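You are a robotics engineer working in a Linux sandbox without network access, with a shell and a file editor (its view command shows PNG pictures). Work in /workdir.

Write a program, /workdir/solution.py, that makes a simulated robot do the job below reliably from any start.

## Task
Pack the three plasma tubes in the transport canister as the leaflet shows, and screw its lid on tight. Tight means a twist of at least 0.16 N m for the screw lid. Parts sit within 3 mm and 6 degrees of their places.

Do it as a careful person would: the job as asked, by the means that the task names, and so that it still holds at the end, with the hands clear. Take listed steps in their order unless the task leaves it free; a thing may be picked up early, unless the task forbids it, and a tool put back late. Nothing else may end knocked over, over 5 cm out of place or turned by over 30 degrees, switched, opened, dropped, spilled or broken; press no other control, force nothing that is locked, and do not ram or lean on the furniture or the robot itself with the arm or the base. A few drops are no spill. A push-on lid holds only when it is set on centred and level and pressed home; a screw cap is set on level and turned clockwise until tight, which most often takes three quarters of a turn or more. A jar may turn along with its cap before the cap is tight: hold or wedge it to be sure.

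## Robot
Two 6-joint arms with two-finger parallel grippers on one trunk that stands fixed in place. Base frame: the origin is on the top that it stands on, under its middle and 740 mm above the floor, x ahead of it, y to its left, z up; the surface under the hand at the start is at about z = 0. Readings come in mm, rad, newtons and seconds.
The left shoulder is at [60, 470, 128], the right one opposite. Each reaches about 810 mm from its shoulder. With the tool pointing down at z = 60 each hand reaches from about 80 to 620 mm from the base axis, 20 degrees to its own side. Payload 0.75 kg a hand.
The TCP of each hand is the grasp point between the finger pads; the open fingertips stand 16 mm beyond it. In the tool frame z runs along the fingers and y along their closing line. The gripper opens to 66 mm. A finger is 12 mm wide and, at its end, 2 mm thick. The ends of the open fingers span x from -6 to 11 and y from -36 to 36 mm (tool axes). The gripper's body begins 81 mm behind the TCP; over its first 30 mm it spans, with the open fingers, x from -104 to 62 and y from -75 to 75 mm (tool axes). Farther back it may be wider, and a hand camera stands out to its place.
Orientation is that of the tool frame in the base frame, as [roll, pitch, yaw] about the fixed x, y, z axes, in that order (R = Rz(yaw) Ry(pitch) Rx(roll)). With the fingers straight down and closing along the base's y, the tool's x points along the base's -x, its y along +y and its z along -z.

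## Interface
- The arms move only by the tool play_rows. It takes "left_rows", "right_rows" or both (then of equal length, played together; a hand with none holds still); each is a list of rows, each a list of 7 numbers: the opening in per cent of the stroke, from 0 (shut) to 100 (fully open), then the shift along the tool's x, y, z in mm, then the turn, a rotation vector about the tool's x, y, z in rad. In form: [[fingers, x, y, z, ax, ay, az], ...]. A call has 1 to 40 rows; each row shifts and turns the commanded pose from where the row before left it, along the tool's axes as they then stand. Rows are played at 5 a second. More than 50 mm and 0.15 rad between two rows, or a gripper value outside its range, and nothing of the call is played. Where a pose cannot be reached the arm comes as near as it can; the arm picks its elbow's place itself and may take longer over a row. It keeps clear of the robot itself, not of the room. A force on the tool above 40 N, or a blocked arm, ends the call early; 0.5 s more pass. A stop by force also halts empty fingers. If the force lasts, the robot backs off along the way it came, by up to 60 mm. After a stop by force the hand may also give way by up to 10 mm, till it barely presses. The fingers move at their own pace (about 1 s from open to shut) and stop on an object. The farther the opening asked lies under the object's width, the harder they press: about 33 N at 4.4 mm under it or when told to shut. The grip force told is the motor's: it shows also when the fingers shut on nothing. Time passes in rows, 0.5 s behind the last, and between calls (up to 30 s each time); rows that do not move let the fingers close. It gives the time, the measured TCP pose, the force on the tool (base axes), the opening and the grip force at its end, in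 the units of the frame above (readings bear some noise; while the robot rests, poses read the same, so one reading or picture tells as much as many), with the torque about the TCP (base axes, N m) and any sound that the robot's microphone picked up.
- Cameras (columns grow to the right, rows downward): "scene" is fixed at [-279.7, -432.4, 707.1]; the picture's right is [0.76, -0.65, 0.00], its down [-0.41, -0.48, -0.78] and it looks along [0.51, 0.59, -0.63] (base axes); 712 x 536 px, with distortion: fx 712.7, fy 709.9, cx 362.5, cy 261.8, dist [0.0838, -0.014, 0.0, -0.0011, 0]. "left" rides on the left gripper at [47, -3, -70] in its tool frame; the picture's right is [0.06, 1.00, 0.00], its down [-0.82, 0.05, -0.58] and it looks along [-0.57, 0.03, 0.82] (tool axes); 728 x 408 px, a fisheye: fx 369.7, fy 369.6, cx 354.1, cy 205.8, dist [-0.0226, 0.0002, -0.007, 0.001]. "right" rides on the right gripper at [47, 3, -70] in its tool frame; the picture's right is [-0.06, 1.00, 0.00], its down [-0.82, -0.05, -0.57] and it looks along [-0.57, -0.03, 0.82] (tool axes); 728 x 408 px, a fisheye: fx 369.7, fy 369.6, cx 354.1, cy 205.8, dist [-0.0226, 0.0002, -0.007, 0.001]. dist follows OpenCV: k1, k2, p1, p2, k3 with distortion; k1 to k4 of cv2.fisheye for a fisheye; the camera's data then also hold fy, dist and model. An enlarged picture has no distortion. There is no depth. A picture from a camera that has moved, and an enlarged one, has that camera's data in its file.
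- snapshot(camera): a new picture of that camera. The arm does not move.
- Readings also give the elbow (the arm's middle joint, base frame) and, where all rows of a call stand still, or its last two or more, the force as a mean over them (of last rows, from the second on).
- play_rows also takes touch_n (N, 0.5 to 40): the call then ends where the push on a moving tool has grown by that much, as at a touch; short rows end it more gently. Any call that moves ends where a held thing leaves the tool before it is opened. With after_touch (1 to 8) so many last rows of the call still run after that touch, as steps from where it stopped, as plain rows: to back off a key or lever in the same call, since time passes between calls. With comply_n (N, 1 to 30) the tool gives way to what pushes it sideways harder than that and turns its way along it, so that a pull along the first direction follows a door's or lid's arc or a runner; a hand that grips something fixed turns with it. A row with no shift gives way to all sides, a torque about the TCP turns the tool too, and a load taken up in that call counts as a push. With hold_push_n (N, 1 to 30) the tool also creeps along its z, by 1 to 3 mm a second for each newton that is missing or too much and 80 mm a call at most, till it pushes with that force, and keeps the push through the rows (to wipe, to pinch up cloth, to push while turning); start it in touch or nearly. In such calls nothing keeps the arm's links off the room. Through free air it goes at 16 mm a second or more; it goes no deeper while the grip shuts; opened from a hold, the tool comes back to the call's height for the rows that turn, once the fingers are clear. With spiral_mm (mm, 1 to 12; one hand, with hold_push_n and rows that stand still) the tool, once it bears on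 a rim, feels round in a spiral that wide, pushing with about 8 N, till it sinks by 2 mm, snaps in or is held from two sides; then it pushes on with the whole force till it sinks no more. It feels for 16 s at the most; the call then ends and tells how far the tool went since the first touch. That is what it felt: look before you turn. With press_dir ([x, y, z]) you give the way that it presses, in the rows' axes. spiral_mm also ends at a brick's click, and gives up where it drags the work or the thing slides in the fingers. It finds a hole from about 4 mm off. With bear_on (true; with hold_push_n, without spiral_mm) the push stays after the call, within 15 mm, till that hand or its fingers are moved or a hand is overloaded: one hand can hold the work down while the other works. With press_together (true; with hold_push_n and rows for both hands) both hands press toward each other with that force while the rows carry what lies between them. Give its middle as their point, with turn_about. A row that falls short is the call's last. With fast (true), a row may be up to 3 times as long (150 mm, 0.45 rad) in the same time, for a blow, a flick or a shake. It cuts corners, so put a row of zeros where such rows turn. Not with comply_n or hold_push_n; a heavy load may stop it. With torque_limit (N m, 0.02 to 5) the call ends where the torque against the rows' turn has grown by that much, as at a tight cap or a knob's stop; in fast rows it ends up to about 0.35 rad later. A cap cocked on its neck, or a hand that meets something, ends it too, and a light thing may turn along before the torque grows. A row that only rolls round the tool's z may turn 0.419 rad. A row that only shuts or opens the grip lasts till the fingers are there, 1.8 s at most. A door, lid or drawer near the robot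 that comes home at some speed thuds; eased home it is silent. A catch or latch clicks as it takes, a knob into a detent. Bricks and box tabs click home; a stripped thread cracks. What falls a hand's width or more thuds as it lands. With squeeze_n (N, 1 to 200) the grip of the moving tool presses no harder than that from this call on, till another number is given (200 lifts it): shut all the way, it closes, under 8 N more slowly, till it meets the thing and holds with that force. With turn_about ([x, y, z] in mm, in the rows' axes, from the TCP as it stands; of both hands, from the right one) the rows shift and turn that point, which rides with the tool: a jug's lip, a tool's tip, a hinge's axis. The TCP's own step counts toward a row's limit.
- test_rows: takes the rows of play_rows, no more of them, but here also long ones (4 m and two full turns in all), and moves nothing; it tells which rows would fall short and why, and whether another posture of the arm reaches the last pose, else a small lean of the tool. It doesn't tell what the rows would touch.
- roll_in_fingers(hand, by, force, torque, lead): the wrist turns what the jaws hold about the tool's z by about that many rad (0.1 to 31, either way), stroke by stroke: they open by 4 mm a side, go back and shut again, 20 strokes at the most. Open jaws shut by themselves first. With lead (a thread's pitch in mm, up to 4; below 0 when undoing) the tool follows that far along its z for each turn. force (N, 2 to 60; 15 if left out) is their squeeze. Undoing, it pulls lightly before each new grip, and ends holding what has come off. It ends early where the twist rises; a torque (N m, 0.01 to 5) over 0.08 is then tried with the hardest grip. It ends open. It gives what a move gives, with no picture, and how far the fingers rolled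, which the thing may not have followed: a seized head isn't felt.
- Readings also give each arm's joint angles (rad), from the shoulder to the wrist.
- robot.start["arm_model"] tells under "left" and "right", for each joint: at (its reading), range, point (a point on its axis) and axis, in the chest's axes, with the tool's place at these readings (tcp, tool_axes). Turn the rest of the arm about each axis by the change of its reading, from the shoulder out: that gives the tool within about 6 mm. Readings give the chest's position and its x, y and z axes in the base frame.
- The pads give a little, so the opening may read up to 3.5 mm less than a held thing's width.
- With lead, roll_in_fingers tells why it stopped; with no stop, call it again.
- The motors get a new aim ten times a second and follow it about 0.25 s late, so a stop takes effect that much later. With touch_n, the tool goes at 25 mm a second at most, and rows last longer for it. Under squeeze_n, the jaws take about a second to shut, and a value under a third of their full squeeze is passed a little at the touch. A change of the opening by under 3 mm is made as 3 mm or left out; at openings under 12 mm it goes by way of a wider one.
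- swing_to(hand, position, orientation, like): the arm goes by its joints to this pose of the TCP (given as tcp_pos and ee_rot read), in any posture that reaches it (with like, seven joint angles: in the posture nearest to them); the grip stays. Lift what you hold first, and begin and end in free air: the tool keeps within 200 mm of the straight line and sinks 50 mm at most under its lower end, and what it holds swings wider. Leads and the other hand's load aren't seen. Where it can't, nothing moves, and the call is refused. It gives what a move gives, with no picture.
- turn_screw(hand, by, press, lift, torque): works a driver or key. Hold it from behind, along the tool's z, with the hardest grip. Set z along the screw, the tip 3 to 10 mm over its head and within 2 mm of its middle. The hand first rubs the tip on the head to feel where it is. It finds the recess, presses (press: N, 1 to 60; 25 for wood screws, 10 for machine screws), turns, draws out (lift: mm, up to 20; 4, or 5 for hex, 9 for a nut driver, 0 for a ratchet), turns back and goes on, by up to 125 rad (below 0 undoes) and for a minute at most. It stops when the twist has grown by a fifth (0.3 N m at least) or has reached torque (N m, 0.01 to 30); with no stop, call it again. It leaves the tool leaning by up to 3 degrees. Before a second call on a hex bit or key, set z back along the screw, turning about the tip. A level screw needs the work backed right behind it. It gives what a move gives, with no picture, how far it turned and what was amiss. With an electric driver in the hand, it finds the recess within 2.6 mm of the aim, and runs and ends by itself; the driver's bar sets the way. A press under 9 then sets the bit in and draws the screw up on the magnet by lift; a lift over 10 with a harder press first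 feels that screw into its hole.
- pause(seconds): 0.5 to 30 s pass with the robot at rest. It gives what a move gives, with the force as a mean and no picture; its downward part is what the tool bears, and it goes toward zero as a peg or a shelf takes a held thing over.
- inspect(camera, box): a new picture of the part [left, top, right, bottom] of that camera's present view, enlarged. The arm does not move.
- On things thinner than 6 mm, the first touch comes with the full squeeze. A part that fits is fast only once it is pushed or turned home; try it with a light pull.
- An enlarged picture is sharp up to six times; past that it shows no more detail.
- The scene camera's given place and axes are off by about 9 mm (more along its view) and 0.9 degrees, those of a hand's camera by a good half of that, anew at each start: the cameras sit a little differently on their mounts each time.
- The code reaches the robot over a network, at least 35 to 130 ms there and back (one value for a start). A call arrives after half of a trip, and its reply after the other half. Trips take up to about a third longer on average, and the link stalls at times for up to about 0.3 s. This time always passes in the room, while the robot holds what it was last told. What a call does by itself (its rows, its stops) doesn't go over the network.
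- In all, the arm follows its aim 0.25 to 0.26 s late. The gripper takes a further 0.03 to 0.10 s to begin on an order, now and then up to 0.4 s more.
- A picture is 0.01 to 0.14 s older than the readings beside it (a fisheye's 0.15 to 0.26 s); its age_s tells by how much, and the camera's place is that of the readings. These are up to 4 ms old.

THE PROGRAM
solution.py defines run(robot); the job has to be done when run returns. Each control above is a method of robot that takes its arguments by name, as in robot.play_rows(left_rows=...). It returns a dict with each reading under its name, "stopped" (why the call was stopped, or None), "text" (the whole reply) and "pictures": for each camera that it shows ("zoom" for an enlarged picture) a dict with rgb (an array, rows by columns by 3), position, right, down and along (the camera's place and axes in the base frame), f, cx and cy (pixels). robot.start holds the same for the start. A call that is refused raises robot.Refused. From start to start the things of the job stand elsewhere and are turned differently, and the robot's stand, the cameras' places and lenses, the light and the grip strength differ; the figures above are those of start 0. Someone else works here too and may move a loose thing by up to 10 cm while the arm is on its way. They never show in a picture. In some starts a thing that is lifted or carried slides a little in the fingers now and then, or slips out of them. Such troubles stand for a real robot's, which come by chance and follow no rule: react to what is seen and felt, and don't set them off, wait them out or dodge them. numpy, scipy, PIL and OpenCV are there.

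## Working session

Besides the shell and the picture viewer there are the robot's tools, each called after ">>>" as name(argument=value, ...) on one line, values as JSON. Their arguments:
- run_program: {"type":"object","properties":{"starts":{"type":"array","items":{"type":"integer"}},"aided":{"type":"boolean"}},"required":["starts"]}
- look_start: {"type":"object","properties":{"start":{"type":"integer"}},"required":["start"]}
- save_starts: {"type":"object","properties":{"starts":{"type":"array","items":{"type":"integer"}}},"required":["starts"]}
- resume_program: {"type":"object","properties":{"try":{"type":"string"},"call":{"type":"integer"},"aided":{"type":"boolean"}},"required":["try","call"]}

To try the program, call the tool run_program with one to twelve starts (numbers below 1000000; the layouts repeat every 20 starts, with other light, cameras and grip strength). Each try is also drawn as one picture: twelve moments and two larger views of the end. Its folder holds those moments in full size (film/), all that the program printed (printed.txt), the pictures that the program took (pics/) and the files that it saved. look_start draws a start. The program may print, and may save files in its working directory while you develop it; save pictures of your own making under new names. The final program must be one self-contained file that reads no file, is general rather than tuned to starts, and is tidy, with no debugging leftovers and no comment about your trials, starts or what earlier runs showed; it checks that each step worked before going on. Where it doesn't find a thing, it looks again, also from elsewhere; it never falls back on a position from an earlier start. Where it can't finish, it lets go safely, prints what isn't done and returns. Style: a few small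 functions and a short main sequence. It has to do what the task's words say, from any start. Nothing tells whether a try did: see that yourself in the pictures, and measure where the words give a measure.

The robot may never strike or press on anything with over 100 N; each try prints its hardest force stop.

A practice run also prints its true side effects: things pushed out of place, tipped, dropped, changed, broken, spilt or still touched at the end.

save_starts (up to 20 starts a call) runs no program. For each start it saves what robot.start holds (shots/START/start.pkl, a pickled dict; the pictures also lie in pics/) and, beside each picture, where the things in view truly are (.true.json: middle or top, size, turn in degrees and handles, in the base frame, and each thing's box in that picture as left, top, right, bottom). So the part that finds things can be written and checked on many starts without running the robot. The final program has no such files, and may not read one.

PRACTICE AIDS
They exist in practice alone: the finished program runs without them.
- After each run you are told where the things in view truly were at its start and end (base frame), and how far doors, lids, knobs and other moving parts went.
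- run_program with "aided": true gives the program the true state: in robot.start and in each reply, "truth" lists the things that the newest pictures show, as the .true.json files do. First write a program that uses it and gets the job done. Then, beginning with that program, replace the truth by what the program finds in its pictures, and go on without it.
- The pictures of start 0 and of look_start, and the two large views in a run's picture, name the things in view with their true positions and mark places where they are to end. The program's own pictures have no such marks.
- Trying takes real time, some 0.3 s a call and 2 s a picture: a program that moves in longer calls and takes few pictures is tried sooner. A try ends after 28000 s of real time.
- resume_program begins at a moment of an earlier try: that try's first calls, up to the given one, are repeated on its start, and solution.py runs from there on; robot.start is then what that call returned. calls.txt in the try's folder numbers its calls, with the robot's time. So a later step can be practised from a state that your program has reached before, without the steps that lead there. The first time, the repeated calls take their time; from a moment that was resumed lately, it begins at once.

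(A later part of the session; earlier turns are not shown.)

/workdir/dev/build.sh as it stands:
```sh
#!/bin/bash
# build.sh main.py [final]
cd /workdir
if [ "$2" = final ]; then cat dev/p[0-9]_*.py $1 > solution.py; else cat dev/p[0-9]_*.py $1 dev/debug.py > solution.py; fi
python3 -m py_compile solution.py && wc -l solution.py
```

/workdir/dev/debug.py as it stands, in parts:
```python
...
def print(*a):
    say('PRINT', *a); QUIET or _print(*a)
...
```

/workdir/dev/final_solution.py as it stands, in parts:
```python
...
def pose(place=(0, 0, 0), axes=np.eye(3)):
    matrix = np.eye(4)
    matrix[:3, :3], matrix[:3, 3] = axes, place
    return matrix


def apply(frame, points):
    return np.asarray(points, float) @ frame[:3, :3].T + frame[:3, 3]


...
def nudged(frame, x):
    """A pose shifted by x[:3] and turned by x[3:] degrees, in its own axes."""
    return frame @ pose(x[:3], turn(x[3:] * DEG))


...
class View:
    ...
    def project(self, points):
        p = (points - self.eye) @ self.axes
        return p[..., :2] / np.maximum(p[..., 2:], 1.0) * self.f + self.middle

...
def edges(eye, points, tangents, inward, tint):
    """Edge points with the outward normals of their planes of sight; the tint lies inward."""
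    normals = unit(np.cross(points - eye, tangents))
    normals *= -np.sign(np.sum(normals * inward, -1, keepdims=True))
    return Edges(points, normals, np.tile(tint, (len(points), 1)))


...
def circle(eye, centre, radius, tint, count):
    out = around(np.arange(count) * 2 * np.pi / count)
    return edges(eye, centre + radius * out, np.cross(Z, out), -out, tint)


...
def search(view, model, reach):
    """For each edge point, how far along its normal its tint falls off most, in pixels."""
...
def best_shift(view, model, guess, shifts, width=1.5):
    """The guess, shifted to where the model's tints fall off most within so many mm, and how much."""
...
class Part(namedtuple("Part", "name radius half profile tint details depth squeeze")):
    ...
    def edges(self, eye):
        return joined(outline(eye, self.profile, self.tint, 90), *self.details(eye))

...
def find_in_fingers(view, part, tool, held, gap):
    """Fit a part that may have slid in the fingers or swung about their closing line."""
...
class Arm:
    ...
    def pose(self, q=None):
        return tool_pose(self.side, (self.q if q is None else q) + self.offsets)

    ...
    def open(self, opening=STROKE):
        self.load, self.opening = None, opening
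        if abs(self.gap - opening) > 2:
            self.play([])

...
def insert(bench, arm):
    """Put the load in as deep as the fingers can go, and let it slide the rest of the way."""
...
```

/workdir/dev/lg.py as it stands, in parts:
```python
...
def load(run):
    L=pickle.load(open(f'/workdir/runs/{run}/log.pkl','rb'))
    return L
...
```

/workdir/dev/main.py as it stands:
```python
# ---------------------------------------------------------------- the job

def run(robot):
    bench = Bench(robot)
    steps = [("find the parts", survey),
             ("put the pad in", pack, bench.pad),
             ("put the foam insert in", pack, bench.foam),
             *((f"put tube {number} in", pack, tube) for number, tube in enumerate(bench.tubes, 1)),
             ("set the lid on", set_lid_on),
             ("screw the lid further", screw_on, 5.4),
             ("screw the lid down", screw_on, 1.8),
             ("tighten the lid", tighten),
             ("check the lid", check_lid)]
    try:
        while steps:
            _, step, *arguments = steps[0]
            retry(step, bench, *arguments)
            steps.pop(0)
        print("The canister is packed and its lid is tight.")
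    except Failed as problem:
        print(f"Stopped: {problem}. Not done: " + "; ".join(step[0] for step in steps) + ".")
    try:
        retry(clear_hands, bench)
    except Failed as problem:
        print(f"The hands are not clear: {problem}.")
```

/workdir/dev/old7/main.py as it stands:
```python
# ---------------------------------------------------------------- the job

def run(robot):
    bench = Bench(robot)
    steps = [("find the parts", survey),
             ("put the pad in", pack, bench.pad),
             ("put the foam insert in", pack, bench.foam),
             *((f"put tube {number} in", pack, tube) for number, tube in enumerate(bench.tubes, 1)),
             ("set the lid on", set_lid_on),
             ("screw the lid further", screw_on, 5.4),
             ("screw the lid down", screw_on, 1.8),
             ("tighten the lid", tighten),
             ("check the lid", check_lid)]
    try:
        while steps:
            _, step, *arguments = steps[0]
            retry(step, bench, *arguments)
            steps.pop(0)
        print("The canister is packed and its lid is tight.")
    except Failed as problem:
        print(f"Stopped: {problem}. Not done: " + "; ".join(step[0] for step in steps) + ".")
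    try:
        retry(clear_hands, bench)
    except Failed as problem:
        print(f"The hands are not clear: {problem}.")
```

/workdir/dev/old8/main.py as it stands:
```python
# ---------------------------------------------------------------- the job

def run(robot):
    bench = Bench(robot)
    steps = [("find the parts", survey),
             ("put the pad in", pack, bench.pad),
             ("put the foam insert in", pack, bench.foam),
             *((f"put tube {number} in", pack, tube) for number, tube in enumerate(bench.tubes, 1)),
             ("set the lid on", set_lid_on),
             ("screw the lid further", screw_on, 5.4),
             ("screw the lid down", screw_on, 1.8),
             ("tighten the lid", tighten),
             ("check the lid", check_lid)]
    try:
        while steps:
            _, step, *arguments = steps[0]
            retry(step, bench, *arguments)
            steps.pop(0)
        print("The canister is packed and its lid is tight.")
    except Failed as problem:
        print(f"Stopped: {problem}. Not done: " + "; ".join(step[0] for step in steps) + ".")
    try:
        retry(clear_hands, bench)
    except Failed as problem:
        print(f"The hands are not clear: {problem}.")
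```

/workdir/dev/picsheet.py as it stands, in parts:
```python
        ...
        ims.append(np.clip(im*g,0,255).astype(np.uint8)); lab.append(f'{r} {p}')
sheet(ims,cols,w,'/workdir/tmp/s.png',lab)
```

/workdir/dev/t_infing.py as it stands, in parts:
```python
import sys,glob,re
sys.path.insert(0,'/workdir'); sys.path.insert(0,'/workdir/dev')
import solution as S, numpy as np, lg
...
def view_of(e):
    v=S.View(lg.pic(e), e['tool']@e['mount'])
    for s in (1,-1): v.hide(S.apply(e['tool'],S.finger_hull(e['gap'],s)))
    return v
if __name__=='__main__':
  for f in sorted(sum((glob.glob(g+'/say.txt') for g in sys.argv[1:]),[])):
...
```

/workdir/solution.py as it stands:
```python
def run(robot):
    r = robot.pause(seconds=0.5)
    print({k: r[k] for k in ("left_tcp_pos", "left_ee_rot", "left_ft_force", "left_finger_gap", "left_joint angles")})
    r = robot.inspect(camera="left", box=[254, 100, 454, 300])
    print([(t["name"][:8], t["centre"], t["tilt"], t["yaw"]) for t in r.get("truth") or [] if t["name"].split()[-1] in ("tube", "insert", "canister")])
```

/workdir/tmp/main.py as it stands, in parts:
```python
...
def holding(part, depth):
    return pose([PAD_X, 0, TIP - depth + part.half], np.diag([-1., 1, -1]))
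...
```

>>> resume_program(try="058_start208", call=192, aided=true)

```text
start 208: the program ran to its end; ended at 419 s after 2 calls; force stops 0; side effects: tc tube2 is still touched; picture: runs/060_start208/film.png
truly, at the start (base frame, mm): transport canister middle [162.0, 31.0, 31.0], turned -67.0 degrees; absorbent pad middle [141.0, 259.0, 17.0], turned 109.0 degrees; foam insert middle [274.0, 290.0, 25.0], turned 178.0 degrees; plasma tube middle [64.0, 152.0, 51.0], turned -102.0 degrees; plasma tube middle [103.0, 144.0, 51.0], turned -102.0 degrees; plasma tube middle [142.0, 136.0, 51.0], turned -102.0 degrees; screw lid middle [167.0, -134.0, 30.0], turned 175.0 degrees; canister leaflet middle [452.0, -41.0, 133.0], turned -77.0 degrees; lid board middle [146.0, -223.0, 7.0], turned -94.0 degrees; tube board middle [106.0, 184.0, 19.0], turned -102.0 degrees
truly, at the end (base frame, mm): transport canister middle [159.0, 26.0, 31.0], turned -68.0 degrees; foam insert middle [159.0, 26.0, 45.0], turned 133.0 degrees; plasma tube middle [63.0, 153.0, 51.0], turned -102.0 degrees; plasma tube middle [168.0, 34.0, 61.0], turned -84.0 degrees; plasma tube middle [135.0, 87.0, 171.0], turned -102.0 degrees; screw lid middle [167.0, -134.0, 30.0], turned 175.0 degrees; tube board middle [106.0, 185.0, 19.0], turned -102.0 degrees; lid board middle [146.0, -223.0, 7.0], turned -94.0 degrees; canister leaflet middle [452.0, -41.0, 133.0], turned -77.0 degrees
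{'left_tcp_pos': [130.2, 87.4, 211.1], 'left_ee_rot': [-3.138, 0.005, 0.349], 'left_ft_force': [-1.8, 10.5, -4.7], 'left_finger_gap': 14.7, 'left_joint angles': [1.386, 0.101, 0.0, 1.499, 0.005, 1.543, -1.408]}
[('transpor', [159.0, 26.0, 31.0], 0, -68.0), ('foam ins', [159.0, 26.0, 45.0], 0, 133.0), ('plasma t', [63.0, 153.0, 51.0], 0, -102.0), ('plasma t', [168.0, 34.0, 61.0], 0, -84.0), ('plasma t', [135.0, 87.0, 171.0], 1, -102.0)]
```

>>> resume_program(try="058_start208", call=201, aided=true)

```text
start 208: the program ran to its end; ended at 434 s after 2 calls; force stops 0; side effects: tc tube2 is still touched; picture: runs/061_start208/film.png
truly, at the start (base frame, mm): transport canister middle [162.0, 31.0, 31.0], turned -67.0 degrees; absorbent pad middle [141.0, 259.0, 17.0], turned 109.0 degrees; foam insert middle [274.0, 290.0, 25.0], turned 178.0 degrees; plasma tube middle [64.0, 152.0, 51.0], turned -102.0 degrees; plasma tube middle [103.0, 144.0, 51.0], turned -102.0 degrees; plasma tube middle [142.0, 136.0, 51.0], turned -102.0 degrees; screw lid middle [167.0, -134.0, 30.0], turned 175.0 degrees; canister leaflet middle [452.0, -41.0, 133.0], turned -77.0 degrees; lid board middle [146.0, -223.0, 7.0], turned -94.0 degrees; tube board middle [106.0, 184.0, 19.0], turned -102.0 degrees
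truly, at the end (base frame, mm): transport canister middle [159.0, 26.0, 31.0], turned -68.0 degrees; foam insert middle [159.0, 26.0, 45.0], turned 133.0 degrees; plasma tube middle [63.0, 153.0, 51.0], turned -102.0 degrees; plasma tube middle [168.0, 34.0, 61.0], turned -84.0 degrees; plasma tube middle [149.0, 31.0, 111.0], turned -102.0 degrees; screw lid middle [167.0, -134.0, 30.0], turned 175.0 degrees; tube board middle [106.0, 185.0, 19.0], turned -102.0 degrees; lid board middle [146.0, -223.0, 7.0], turned -94.0 degrees; canister leaflet middle [452.0, -41.0, 133.0], turned -77.0 degrees
{'left_tcp_pos': [140.7, 30.4, 150.7], 'left_ee_rot': [3.14, -0.096, 0.347], 'left_ft_force': [-0.8, 3.1, 1.6], 'left_finger_gap': 14.7, 'left_joint angles': [1.431, 0.328, 0.0, 1.386, -0.096, 1.445, -1.351]}
[('transpor', [159.0, 26.0, 31.0], 0, -68.0), ('foam ins', [159.0, 26.0, 45.0], 0, 133.0), ('plasma t', [63.0, 153.0, 51.0], 0, -102.0), ('plasma t', [168.0, 34.0, 61.0], 0, -84.0), ('plasma t', [149.0, 31.0, 111.0], 6, -102.0)]
```

>>> resume_program(try="058_start208", call=205, aided=true)

```text
start 208: the program ran to its end; ended at 442 s after 2 calls; force stops 0; side effects: tc tube2 is still touched; tc pad does not stay where it was left; picture: runs/062_start208/film.png
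truly, at the start (base frame, mm): transport canister middle [162.0, 31.0, 31.0], turned -67.0 degrees; absorbent pad middle [141.0, 259.0, 17.0], turned 109.0 degrees; foam insert middle [274.0, 290.0, 25.0], turned 178.0 degrees; plasma tube middle [64.0, 152.0, 51.0], turned -102.0 degrees; plasma tube middle [103.0, 144.0, 51.0], turned -102.0 degrees; plasma tube middle [142.0, 136.0, 51.0], turned -102.0 degrees; screw lid middle [167.0, -134.0, 30.0], turned 175.0 degrees; canister leaflet middle [452.0, -41.0, 133.0], turned -77.0 degrees; lid board middle [146.0, -223.0, 7.0], turned -94.0 degrees; tube board middle [106.0, 184.0, 19.0], turned -102.0 degrees
truly, at the end (base frame, mm): transport canister middle [160.0, 26.0, 31.0], turned -68.0 degrees; absorbent pad middle [161.0, 26.0, 12.0], turned 49.0 degrees; foam insert middle [160.0, 26.0, 41.0], turned 134.0 degrees; plasma tube middle [63.0, 153.0, 51.0], turned -102.0 degrees; plasma tube middle [171.0, 36.0, 61.0], turned -83.0 degrees; plasma tube middle [150.0, 30.0, 100.0], turned -101.0 degrees; screw lid middle [167.0, -134.0, 30.0], turned 175.0 degrees; tube board middle [106.0, 185.0, 19.0], turned -102.0 degrees; lid board middle [146.0, -223.0, 7.0], turned -94.0 degrees; canister leaflet middle [452.0, -41.0, 133.0], turned -77.0 degrees
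{'left_tcp_pos': [139.8, 28.2, 125.7], 'left_ee_rot': [3.122, -0.094, 0.351], 'left_ft_force': [-2.6, 7.2, 6.5], 'left_finger_gap': 12.8, 'left_joint angles': [1.435, 0.34, 0.0, 1.454, -0.099, 1.349, -1.335]}
[('transpor', [160.0, 26.0, 31.0], 0, -68.0), ('foam ins', [160.0, 26.0, 41.0], 1, 134.0), ('plasma t', [63.0, 153.0, 51.0], 0, -102.0), ('plasma t', [171.0, 36.0, 61.0], 7, -83.0), ('plasma t', [150.0, 30.0, 100.0], 17, -100.0)]
```

```bash
cd /workdir; dev/build.sh dev/main.py final; cat > dev/t_208.py <<'EOF'
import sys,json,cv2
sys.path.insert(0,'/workdir'); sys.path.insert(0,'/workdir/dev')
import solution as S, numpy as np, lg
from numpy.linalg import inv,norm
from t_infing import view_of
np.set_printoptions(precision=2,suppress=True,linewidth=200)
def case():
    e=dict(lg.load('059_start208')[52]); p=json.load(open('/workdir/runs/058_start208/pics/226_zoom.json'))
    p['rgb']=cv2.imread('/workdir/runs/058_start208/pics/226_zoom.png')[:,:,::-1]; e['pic']=p; return e
if __name__=='__main__':
    e=case(); fits=[]; old=S.fit
    def spy(*a,**k):
        r=old(*a,**k); fits.append(r); return r
    S.fit=spy; v=view_of(e); held=S.holding(S.TUBE)
    r=S.find_in_fingers(v,S.TUBE,e['tool'],held,e['gap'])
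    im=e['pic']['rgb'][:,:,::-1].copy()
    for q in fits:
        h=inv(e['tool'])@q.pose; print(h[:3,3],np.degrees(h[:2,2]),'%.3f'%q.share,'foot',S.apply(h,-40.5*S.Z),'<<' if q is r else '')
    for q,c in ((fits[0],(0,255,0)),(r,(0,0,255))):
        for u,w in v.project(S.apply(q.pose,S.TUBE.edges(S.apply(inv(q.pose),v.eye)).points)): cv2.circle(im,(int(u*8),int(w*8)),6,c,-1,cv2.LINE_AA,3)
    cv2.imwrite('/workdir/tmp/s.png',cv2.resize(np.hstack([e['pic']['rgb'][250:600,260:480,::-1],im[250:600,260:480]]),None,fx=2,fy=2,interpolation=cv2.INTER_CUBIC))
EOF
python3 dev/t_208.py
```

```text
1725 solution.py
[ 5.25 -0.41 39.86] [1.24 0.67] 0.610 foot [ 4.38 -0.89 80.35] 
[-18.37   0.01  43.17] [28.67  0.02] 0.711 foot [-38.63  -0.01  78.23] 
[-16.54   0.04  44.43] [25.7  -0.04] 0.727 foot [-34.71   0.07  80.63] 
[ 4.44 -0.2  36.66] [5.86 0.15] 0.671 foot [ 0.3  -0.31 76.95] <<
[ 5.24 -0.43 39.14] [2.02 0.66] 0.620 foot [ 3.81 -0.9  79.61] 
[-17.12   0.05  44.85] [26.14 -0.06] 0.755 foot [-35.6    0.09  80.89] 
[-19.81  -0.01  45.49] [29.01 -0.08] 0.772 foot [-40.31   0.05  80.42] 
[-20.95  -0.02  43.58] [31.41 -0.01] 0.780 foot [-43.15  -0.01  77.45] 
[ 4.44 -0.2  36.66] [5.86 0.15] 0.671 foot [ 0.3  -0.31 76.95] 
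```

View /workdir/tmp/s.png

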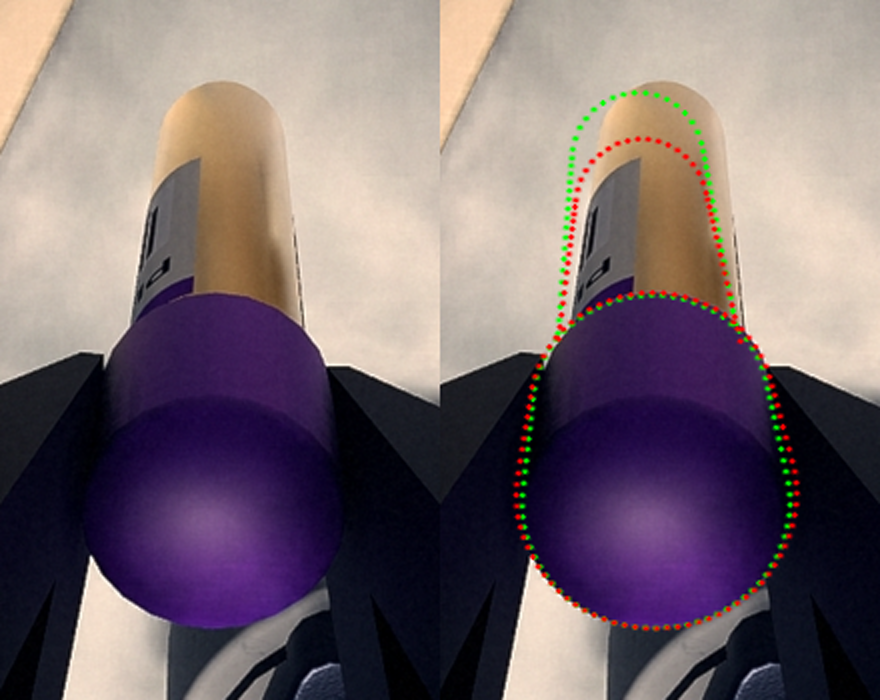

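```bash
cd /workdir; cat > tmp/t.py <<'EOF'
import sys; sys.path.insert(0,'/workdir/dev')
from t_208 import *
e=case(); v=view_of(e); held=S.holding(S.TUBE); pads=S.pose([S.PAD_X,0,10]); tool=e['tool']
for lean in -3,-2,-1,0,1,2,3:
    o=[]
    for sw in -3,0,3:
        g=tool@S.nudged(pads,np.r_[0,0,0,lean,sw,0])@inv(pads)@held
        shifts=np.mgrid[-5:5:0.5,0:1,-5:10].reshape(3,-1).T@tool[:3,:3].T
        g2,sc=S.best_shift(v,S.TUBE.edges,g,shifts,0.8)
        for gg in g,g2:
            q=S.fit(v,S.TUBE.edges,gg,1.5,3,1); h=inv(tool)@q.pose; o.append('%.2f[%.1f %.1f]'%(q.share,*S.apply(h,-40.5*S.Z)[:2]))
        o.append('s%.3f |'%sc)
    print(lean,*o)
EOF
python3 tmp/t.py; grep -h "  load " runs/05[1-9]_*/say.txt runs/04[56]_*/say.txt | grep "gap 14" | python3 -c "
import sys,re,numpy as np
R=[]
for l in sys.stdin:
    m=re.search(r'load \[(.*?)\] ax\[(.*?)\] (\S+)',l); p=np.array(m[1].split(),float); a=np.array(m[2].split(),float)
    if a[2]<-0.95: R.append([*p,*np.degrees(a[:2]),float(m[3]),*(p-40.5*a)[:2]])
R=np.array(R); np.set_printoptions(precision=2,suppress=True); print(len(R),'x y z swing lean share footx footy'); print(np.percentile(R,[0,1,5,50,95,99,100],axis=0))"
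```

```text
-3 0.94[5.4 1.7] 0.94[5.4 1.7] s0.413 | 0.94[5.5 1.7] 0.93[5.5 1.7] s0.416 | 0.94[5.5 1.7] 0.93[5.5 1.7] s0.436 |
-2 0.94[5.4 1.7] 0.93[5.5 1.6] s0.462 | 0.94[5.5 1.7] 0.93[5.5 1.7] s0.517 | 0.94[5.5 1.7] 0.71[4.3 1.8] s0.466 |
-1 0.48[1.6 -0.3] 0.93[5.5 1.6] s0.515 | 0.94[5.5 1.7] 0.94[5.5 1.7] s0.551 | 0.94[5.5 1.7] 0.70[4.0 1.9] s0.501 |
0 0.47[1.5 -0.3] 0.62[3.8 -0.9] s0.502 | 0.61[4.4 -0.9] 0.93[5.4 1.7] s0.488 | 0.94[5.5 1.7] 0.70[3.6 1.9] s0.462 |
1 0.50[1.7 -0.4] 0.63[4.2 -0.9] s0.447 | 0.61[4.3 -1.0] 0.62[4.4 -1.1] s0.437 | 0.60[7.0 -1.5] 0.49[8.4 -1.8] s0.411 |
2 0.54[3.1 -0.8] 0.64[4.0 -1.2] s0.431 | 0.61[4.4 -1.1] 0.59[5.9 -1.2] s0.425 | 0.59[7.3 -1.7] 0.55[9.9 -2.2] s0.409 |
3 0.53[3.7 -0.8] 0.62[4.0 -1.3] s0.378 | 0.62[5.0 -1.2] 0.59[5.9 -1.5] s0.401 | 0.57[8.4 -2.2] 0.56[10.0 -2.5] s0.397 |
216 x y z swing lean share footx footy
[[ 1.4  -0.9  37.6  -0.57 -1.72  0.38  0.48 -2.52]
 [ 1.81 -0.8  37.76 -0.57 -1.15  0.53  0.9  -2.01]
 [ 2.38 -0.53 38.9   0.   -1.15  0.64  1.59 -1.33]
 [ 3.8   0.   40.8   0.57  0.    0.85  3.5   0.  ]
 [ 5.3   0.6  42.5   1.15  1.15  0.95  5.    1.41]
 [ 5.5   0.7  43.45  1.72  1.72  0.96  5.48  1.51]
 [ 5.7   0.8  44.2   2.29  2.29  0.97  5.5   2.01]]
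```

```bash
cd /workdir; ls; ls dev; md5sum solution.py dev/final_solution.py; wc -l dev/p*.py dev/main.py; ls runs | tail -30
```

```text
__pycache__
dev
pics
runs
shots
solution.py
start0
tmp
build.sh
core.py
debug.py
exp0.py
exp_reach.py
exp_reach2.py
final_solution.py
fitkin.py
health.py
inject.py
inject2.py
inject3.py
kin0.py
layouts.py
leaf.py
lg.py
loads.py
main.py
main_ease.py
main_foam.py
main_leaf.py
main_lid.py
main_moved.py
multi.py
mv.py
old
old3
old4
old5
old6
old7
old8
p1_geometry.py
p2_edges.py
p3_parts.py
p4_find.py
p5_arm.py
p6_bench.py
p7_handle.py
p8_pack.py
picsheet.py
plan.py
plot.py
sheet.py
show.sh
sub.py
t_208.py
t_base.py
t_board.py
t_close.py
t_disp.py
t_drop.py
t_infing.py
t_infing2.py
t_leaf.py
t_leaf2.py
t_leaf3.py
t_leaf4.py
t_leaf5.py
t_lidfeat.py
t_lidset.py
t_lidway.py
t_map.py
t_moves.py
t_padex.py
t_phys.py
t_plan.py
t_servo.py
t_slides.py
t_tilt.py
truecam.py
vis0.py
6a5404629a85185c16e5840e080578d8  solution.py
6a5404629a85185c16e5840e080578d8  dev/final_solution.py
  155 dev/p1_geometry.py
  169 dev/p2_edges.py
   80 dev/p3_parts.py
  127 dev/p4_find.py
  274 dev/p5_arm.py
  289 dev/p6_bench.py
  279 dev/p7_handle.py
  327 dev/p8_pack.py
   10 dev/picsheet.py
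    6 dev/plan.py
   14 dev/plot.py
   25 dev/main.py
 1755 total
056_start150
056_start151
056_start152
056_start153
056_start154
056_start155
056_start156
056_start157
056_start158
056_start159
057_start169
057_start170
057_start171
057_start173
057_start174
057_start178
058_start200
058_start201
058_start202
058_start203
058_start204
058_start205
058_start206
058_start207
058_start208
058_start209
059_start208
060_start208
061_start208
062_start208
```

```bash
cd /workdir; cat dev/p5_arm.py
```

```text
# ---------------------------------------------------------------- arms

def finger_corners(gap, side):
    """The tip's near, far and outer corner and a point on the inner and the outer edge."""
    corners = np.array([[9, -0.1, TIP], [-0.9, -0.1, TIP], [9.1, 1.45, TIP], [-10.3, 2.5, -10], [14, 13.8, -10]])
    return (corners + Y * gap / 2) * [1, side, 1]


def finger_edges(eye, gap):
    lists = []
    for side in (1, -1):
        near, far, outer, inner_edge, outer_edge = finger_corners(gap, side)
        lists += [line(eye, 0.85 * near + 0.15 * far, 0.9 * far + 0.1 * near, side * Y, DARK, 10),
                  line(eye, 0.95 * far + 0.05 * inner_edge, inner_edge, side * Y, DARK, 12),
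                  line(eye, 0.95 * outer + 0.05 * outer_edge, outer_edge, -side * Y - X, DARK, 12)]
    return joined(*lists)


def finger_hull(gap, side):
    near, far, outer, inner_edge, outer_edge = finger_corners(gap, side)
    return np.array([near, far, outer, far + 2.6 * (inner_edge - far), outer + 2.4 * (outer_edge - outer)])


def loft(*sections):
    """Points that fill a body given by its sections: z, the least and most x, the least and most y."""
    slices = [row for a, b in zip(sections, sections[1:]) for row in np.linspace(a, b, abs(a[0] - b[0]) // 8 + 2)]
    return np.array([[x, y, z] for z, x0, x1, y0, y1 in slices
                     for x in np.linspace(x0, x1, int(x1 - x0) // 10 + 2)
                     for y in np.linspace(y0, y1, int(y1 - y0) // 12 + 2)])


FINGER = loft((16, -1, 9, 0, 3), (-10, -10, 14, 2, 14), (-50, -28, 28, 0, 26), (-81, -28, 28, 0, 26))
BODY = np.vstack([loft((-81, -30, 30, -75, 75), (-100, -30, 30, -75, 75)),
                  loft((-95, -102, -30, -21, 21), (-116, -111, -30, -21, 21), (-134, -73, -70, -21, 21)),
                  loft((-66, 40, 56, -18, 18), (-82, 30, 68, -18, 18), (-100, 30, 60, -18, 18)),
                  surface([(34, -z) for z in range(110, 201, 15)], 12)])


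def hand_points(gap):
    finger = FINGER + Y * gap / 2
    return np.vstack([finger, finger * [1, -1, 1], BODY])


def holding(part, pitch=0.0):
    """A part's pose in the tool frame: gripped from its top, or across its middle (a tube: its cap) at a pitch."""
    axes = downward(0, pitch).T
    if pitch == 0:
        return pose([PAD_X, 0, TIP - part.depth + part.half], axes)
    return pose(np.array([PAD_X, 0, TIP - min(0.5 * part.radius, 0.3 * part.half)]) - axes[:, 2] * part.patch, axes)


def squashed_foam(eye, closing, gap):
    """The outline of the foam when the fingers press it flat along their closing line."""
    scale = np.eye(3) + (gap / (2 * FOAM.radius) - 1) * np.outer(closing, closing)
    model = outline(inv(scale) @ eye, FOAM.profile, FOAM.tint, 120)
    return Edges(model.points @ scale, unit(model.normals @ inv(scale)), model.tints)


def find_in_fingers(view, part, tool, held, gap):
    """Fit a part that may have slid in the fingers or swung about their closing line."""
    model = partial(squashed_foam, closing=held[1, :3], gap=gap) if part is FOAM else part.edges
    pads, guesses = pose([PAD_X, 0, TIP - 6]), [tool @ held]
    swung = [tool @ nudged(pads, np.r_[0, 0, 0, 0, swing, 0]) @ inv(pads) @ held for swing in range(-36, 37, 3)]
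    for reach in 5, 12:
        shifts = np.mgrid[-reach:reach:0.5, 0:1, -reach:2 * reach].reshape(3, -1).T @ tool[:3, :3].T
        guesses += likeliest([best_shift(view, model, guess, shifts, 0.8) for guess in swung], 4)

    def merit(found):                      # a tube's cap alone is easier to match than its cap and body
        end_on = part is TUBE and len(model(apply(inv(found.pose), view.eye)).points) < 110
        return found.share - 0.15 * end_on - norm((found.pose - tool @ held)[:3, 3]) / 200
    return max((fit(view, model, guess, 1.5, 3, 1) for guess in guesses), key=merit)


class Arm:
    """One arm with its load, and what has been learnt about its joint offsets, friction and camera."""

    def __init__(self, robot, name):
        self.robot, self.name, self.side = robot, name, SIDES[name]
        self.offsets, self.calibrated = np.zeros(6), False
        self.mount = camera_mount(self.side)
        self.drag = np.zeros((2, 6))       # what the joints' friction has beyond its usual values
        self.opening = STROKE
        self.load = self.held = None
        self.attempts = 0                  # to bring the load in with the present grip
        self.note(robot.start)
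        self.aim, self.adrift = self.q.copy(), True      # the commanded joints, and whether they are a guess

    def note(self, reply):
        axes = Rotation.from_euler("xyz", reply[self.name + "_ee_rot"]).as_matrix()
        self.bend = 1 if reply[self.name + "_joint angles"][5] > 0 else -1
        self.q = joints_for(self.side, pose(reply[self.name + "_tcp_pos"], axes), self.bend)
        self.gap = reply[self.name + "_finger_gap"]
        self.torque = reply[self.name + "_wrist_torque"][2]

    def call(self, control, **arguments):
        """Use a control of the robot and note its readings. Fails if it is cut short or the load is lost."""
        try:
            reply = control(**arguments)
        except self.robot.Refused as refusal:
            raise Failed(f"the {self.name} arm refused: {refusal}") from None
        self.note(reply)
        stopped = reply["stopped"] or "out of reach" in reply["text"]
        if stopped:
            self.aim, self.adrift = self.q.copy(), True
            self.note(self.robot.pause(seconds=2))
        if self.load and self.gap < self.load.part.radius:
            lost, self.load = self.load, None
            raise Missing(f"the {lost.part.name} has left the fingers")
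        if stopped:
            raise Failed(f"the {self.name} arm was stopped")

    def pose(self, q=None):
        return tool_pose(self.side, (self.q if q is None else q) + self.offsets)

    def joints(self, frame, bend=None):
        return joints_for(self.side, frame, bend or self.bend) - self.offsets

    def heading(self, place):
        """The direction from the shoulder to a place."""
        return np.arctan2(*(place - shoulder(self.side))[1::-1])

    def load_pose(self):
        return self.pose() @ self.held

    # ---- moving

    def play(self, rows, **options):
        """Play rows, then rest."""
        rows = [[100 * self.opening / STROKE, *map(float, row)] for row in [*rows, *np.zeros((4, 6))]]
        for first in range(0, len(rows), 40):
            self.call(self.robot.play_rows, **{self.name + "_rows": rows[first:first + 40]}, **options)

    def rows_to(self, aim):
        """Rows that take the commanded joints to these values."""
        for count in itertools.count(2):
            frames = [tool_pose(self.side, q) for q in np.linspace(self.aim, aim, count)]
            steps = [inv(a) @ b for a, b in zip(frames, frames[1:])]
            rows = [np.r_[step[:3, 3], turn_of(step[:3, :3])] for step in steps]
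            if all(norm(row[:3]) < 45 and norm(row[3:]) < 0.135 for row in rows):
                self.aim = aim
                return rows

    def drive(self, path, free=True):
        """Go through joint values, leading each joint's command by what its friction takes."""
        rows, last, way = [], self.q.copy(), np.zeros(6)
        for q in np.clip(path, JOINT_LOW, JOINT_HIGH):
            moving, (back, on) = np.abs(q - last) > 0.001, friction(q) + self.drag
            way, last = np.where(moving, q - last, way), np.where(moving, q, last)
            rows += self.rows_to(np.where(moving, q + np.where(way > 0, on, back), self.aim))
        self.play(rows)
        if free and not self.adrift:
            self.drag += 0.15 * np.clip(last - self.q, -0.01, 0.01) * [way < 0, way > 0]

    def swing(self, q):
        """Command joint values outright."""
        frame, self.adrift = tool_pose(self.side, q), False
        self.call(self.robot.swing_to, hand=self.name, position=frame[:3, 3].tolist(), like=np.insert(q, 2, 0).tolist(),
                  orientation=Rotation.from_matrix(frame[:3, :3]).as_euler("xyz").tolist())
        self.aim = q

    def sweep(self, goal):
        """Go straight to joint values. Rows cannot lead through a straight wrist, so that bit is swung."""
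        start = self.q.copy()
        if start[4] * goal[4] < 0:
            near, far = (start + (goal - start) * np.clip((bent - start[4]) / (goal[4] - start[4]), 0, 1)
                         for bent in (0.3 * self.bend, -0.3 * self.bend))
            self.sweep(near)
            self.swing(far)
            start = far
        self.drive(np.linspace(start, goal, int(np.abs((goal - start) * [2, 2, 2, 1, 1, 1]).max() / 0.12) + 2)[1:])
        if self.adrift:
            self.swing(self.aim)

    def move(self, goal, step=25.0, free=True):
        """Go to a pose in a straight line. It is not free if the hand may touch something."""
        start = self.pose()
        swing, shift = turn_of(start[:3, :3].T @ goal[:3, :3]), goal[:3, 3] - start[:3, 3]
        count = int(max(norm(shift) / step, norm(swing) / 0.1)) + 1
        self.drive([self.joints(pose(start[:3, 3] + t * shift, start[:3, :3] @ turn(t * swing)))
                    for t in np.arange(1, count + 1) / count], free)

    def settle(self, goal):
        """Move to a pose and correct what the soft joints leave."""
        for tolerance in 0.7, 0.7, 0.8, 0.8, 1, 1, 1.5, 3:
            self.move(goal)
            if norm((self.pose() - goal)[:3, 3] * [1, 1, 0.5]) < tolerance:
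                return
        raise Failed(f"the {self.name} hand does not get to its place")

    def descend(self, goal):
        """Go down to a pose in short stages; gives False as soon as something holds the hand up."""
        drop = max((self.pose() - goal)[2, 3], 1)
        for above in np.linspace(drop, 0, int(drop / 9) + 2)[1:]:
            self.move(shifted(goal, above * Z), 4, free=False)
            if (self.pose() - goal)[2, 3] > above + max(4, drop / 5):
                return False
        return True

    def press(self, frames, force):
        """Go through poses while pushing down: the soft joints are aimed beyond them by what gives the force."""
        levers = np.array([(self.pose(self.q + dq) - self.pose())[2, 3] for dq in 1e-5 * np.eye(6)]) / 1e-2
        extra, (back, on) = -force * levers / STIFFNESS, friction(self.q) + self.drag
        lead = (back + on) / 2
        if force:
            lead[1:3] = np.where(extra > 0, on, back)[1:3]
        self.adrift = True
        self.play([row for frame in frames for row in self.rows_to(self.joints(frame) + lead + extra)])

    def relax(self):
        self.press([self.pose()], 0)

    def roll_to(self, joint):
        """Roll the wrist alone."""
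        self.play(self.rows_to(np.r_[self.aim[:5], joint]))

    def grip(self, squeeze):
        self.opening = 0.0
        self.play([], squeeze_n=squeeze)

    def open(self, opening=STROKE):
        self.load, self.opening = None, opening
        if abs(self.gap - opening) > 2:
            self.play([])

    # ---- looking

    def picture(self, centre, radius):
        """An enlarged picture of a ball given in the tool frame."""
        lens = self.robot.start["pictures"][self.name]
        p = apply(inv(self.mount), centre)
        u, v = np.array([lens["cx"], lens["cy"]]) + lens["f"] * angle(p, Z) * unit(p[:2])
        half = max(lens["f"] * np.arctan(radius / norm(p)), 55)
        height, width = lens["rgb"].shape[:2]
        u, v = np.clip(u, 0, width), np.clip(v, 0, height)
        tall = max(min(0.6 * half, v, height - v), 16)
        box = [max(u - half, 0), max(v - tall, 0), min(u + half, width), min(v + tall, height)]
        return self.robot.inspect(camera=self.name, box=[int(b) for b in box])["pictures"]["zoom"]

    def look(self, centre, radius):
        """A view of a ball given in the base frame."""
        picture = self.picture(apply(inv(self.pose()), centre), radius)
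        view = View(picture, self.pose() @ self.mount)
        for side in (1, -1):
            view.hide(apply(self.pose(), finger_hull(self.gap, side)))
        return view

    def find_mount(self):
        """Find where the camera sits from where it sees the open fingers."""
        given = camera_mount(self.side)
        view = View(self.picture(np.array([0, 0, 12.0]), 52), given)
        model = partial(finger_edges, gap=self.gap)
        shifts = np.mgrid[-11:11.1, -11:11.1, -18:18.1:2].reshape(3, -1).T @ view.axes.T
        found = fit(view, model, best_shift(view, model, pose(), shifts, 0.8)[0], 2, 0.1, 0.3)
        if found.share < 0.7:
            raise Failed(f"the {self.name} camera does not see its fingers")
        self.mount = inv(found.pose) @ given

    def calibrate(self, sightings):
        """Find the joint offsets that make sightings (joints, canister in the tool frame) agree; gives its pose."""
        def unknowns(x):
            return x[:6] * DEG, nudged(pose(Z * TIP), np.r_[0, 0, 0, x[9:]]) @ pose(-Z * TIP)

        def misfit(x):
            offsets, twist = unknowns(x)
            seen = np.array([tool_pose(self.side, q + offsets) @ twist @ held for q, held in sightings])
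            return np.r_[x[:6] / [1, 0.7, 0.7, 3, 2.5, 1.5], (x[8] - CANISTER.half) / 1.5, x[9:] / 0.4,
                         (seen[:, :3, 3] - x[6:9]).ravel() / 0.4, seen[:, :2, 2].ravel() / (0.2 * DEG)]
        best = least_squares(misfit, np.zeros(12))
        if np.abs(best.fun[10:]).max() > 6:
            raise Failed("the views of the canister do not agree")
        self.offsets, twist = unknowns(best.x)
        return pose(best.x[6:9]), twist
```

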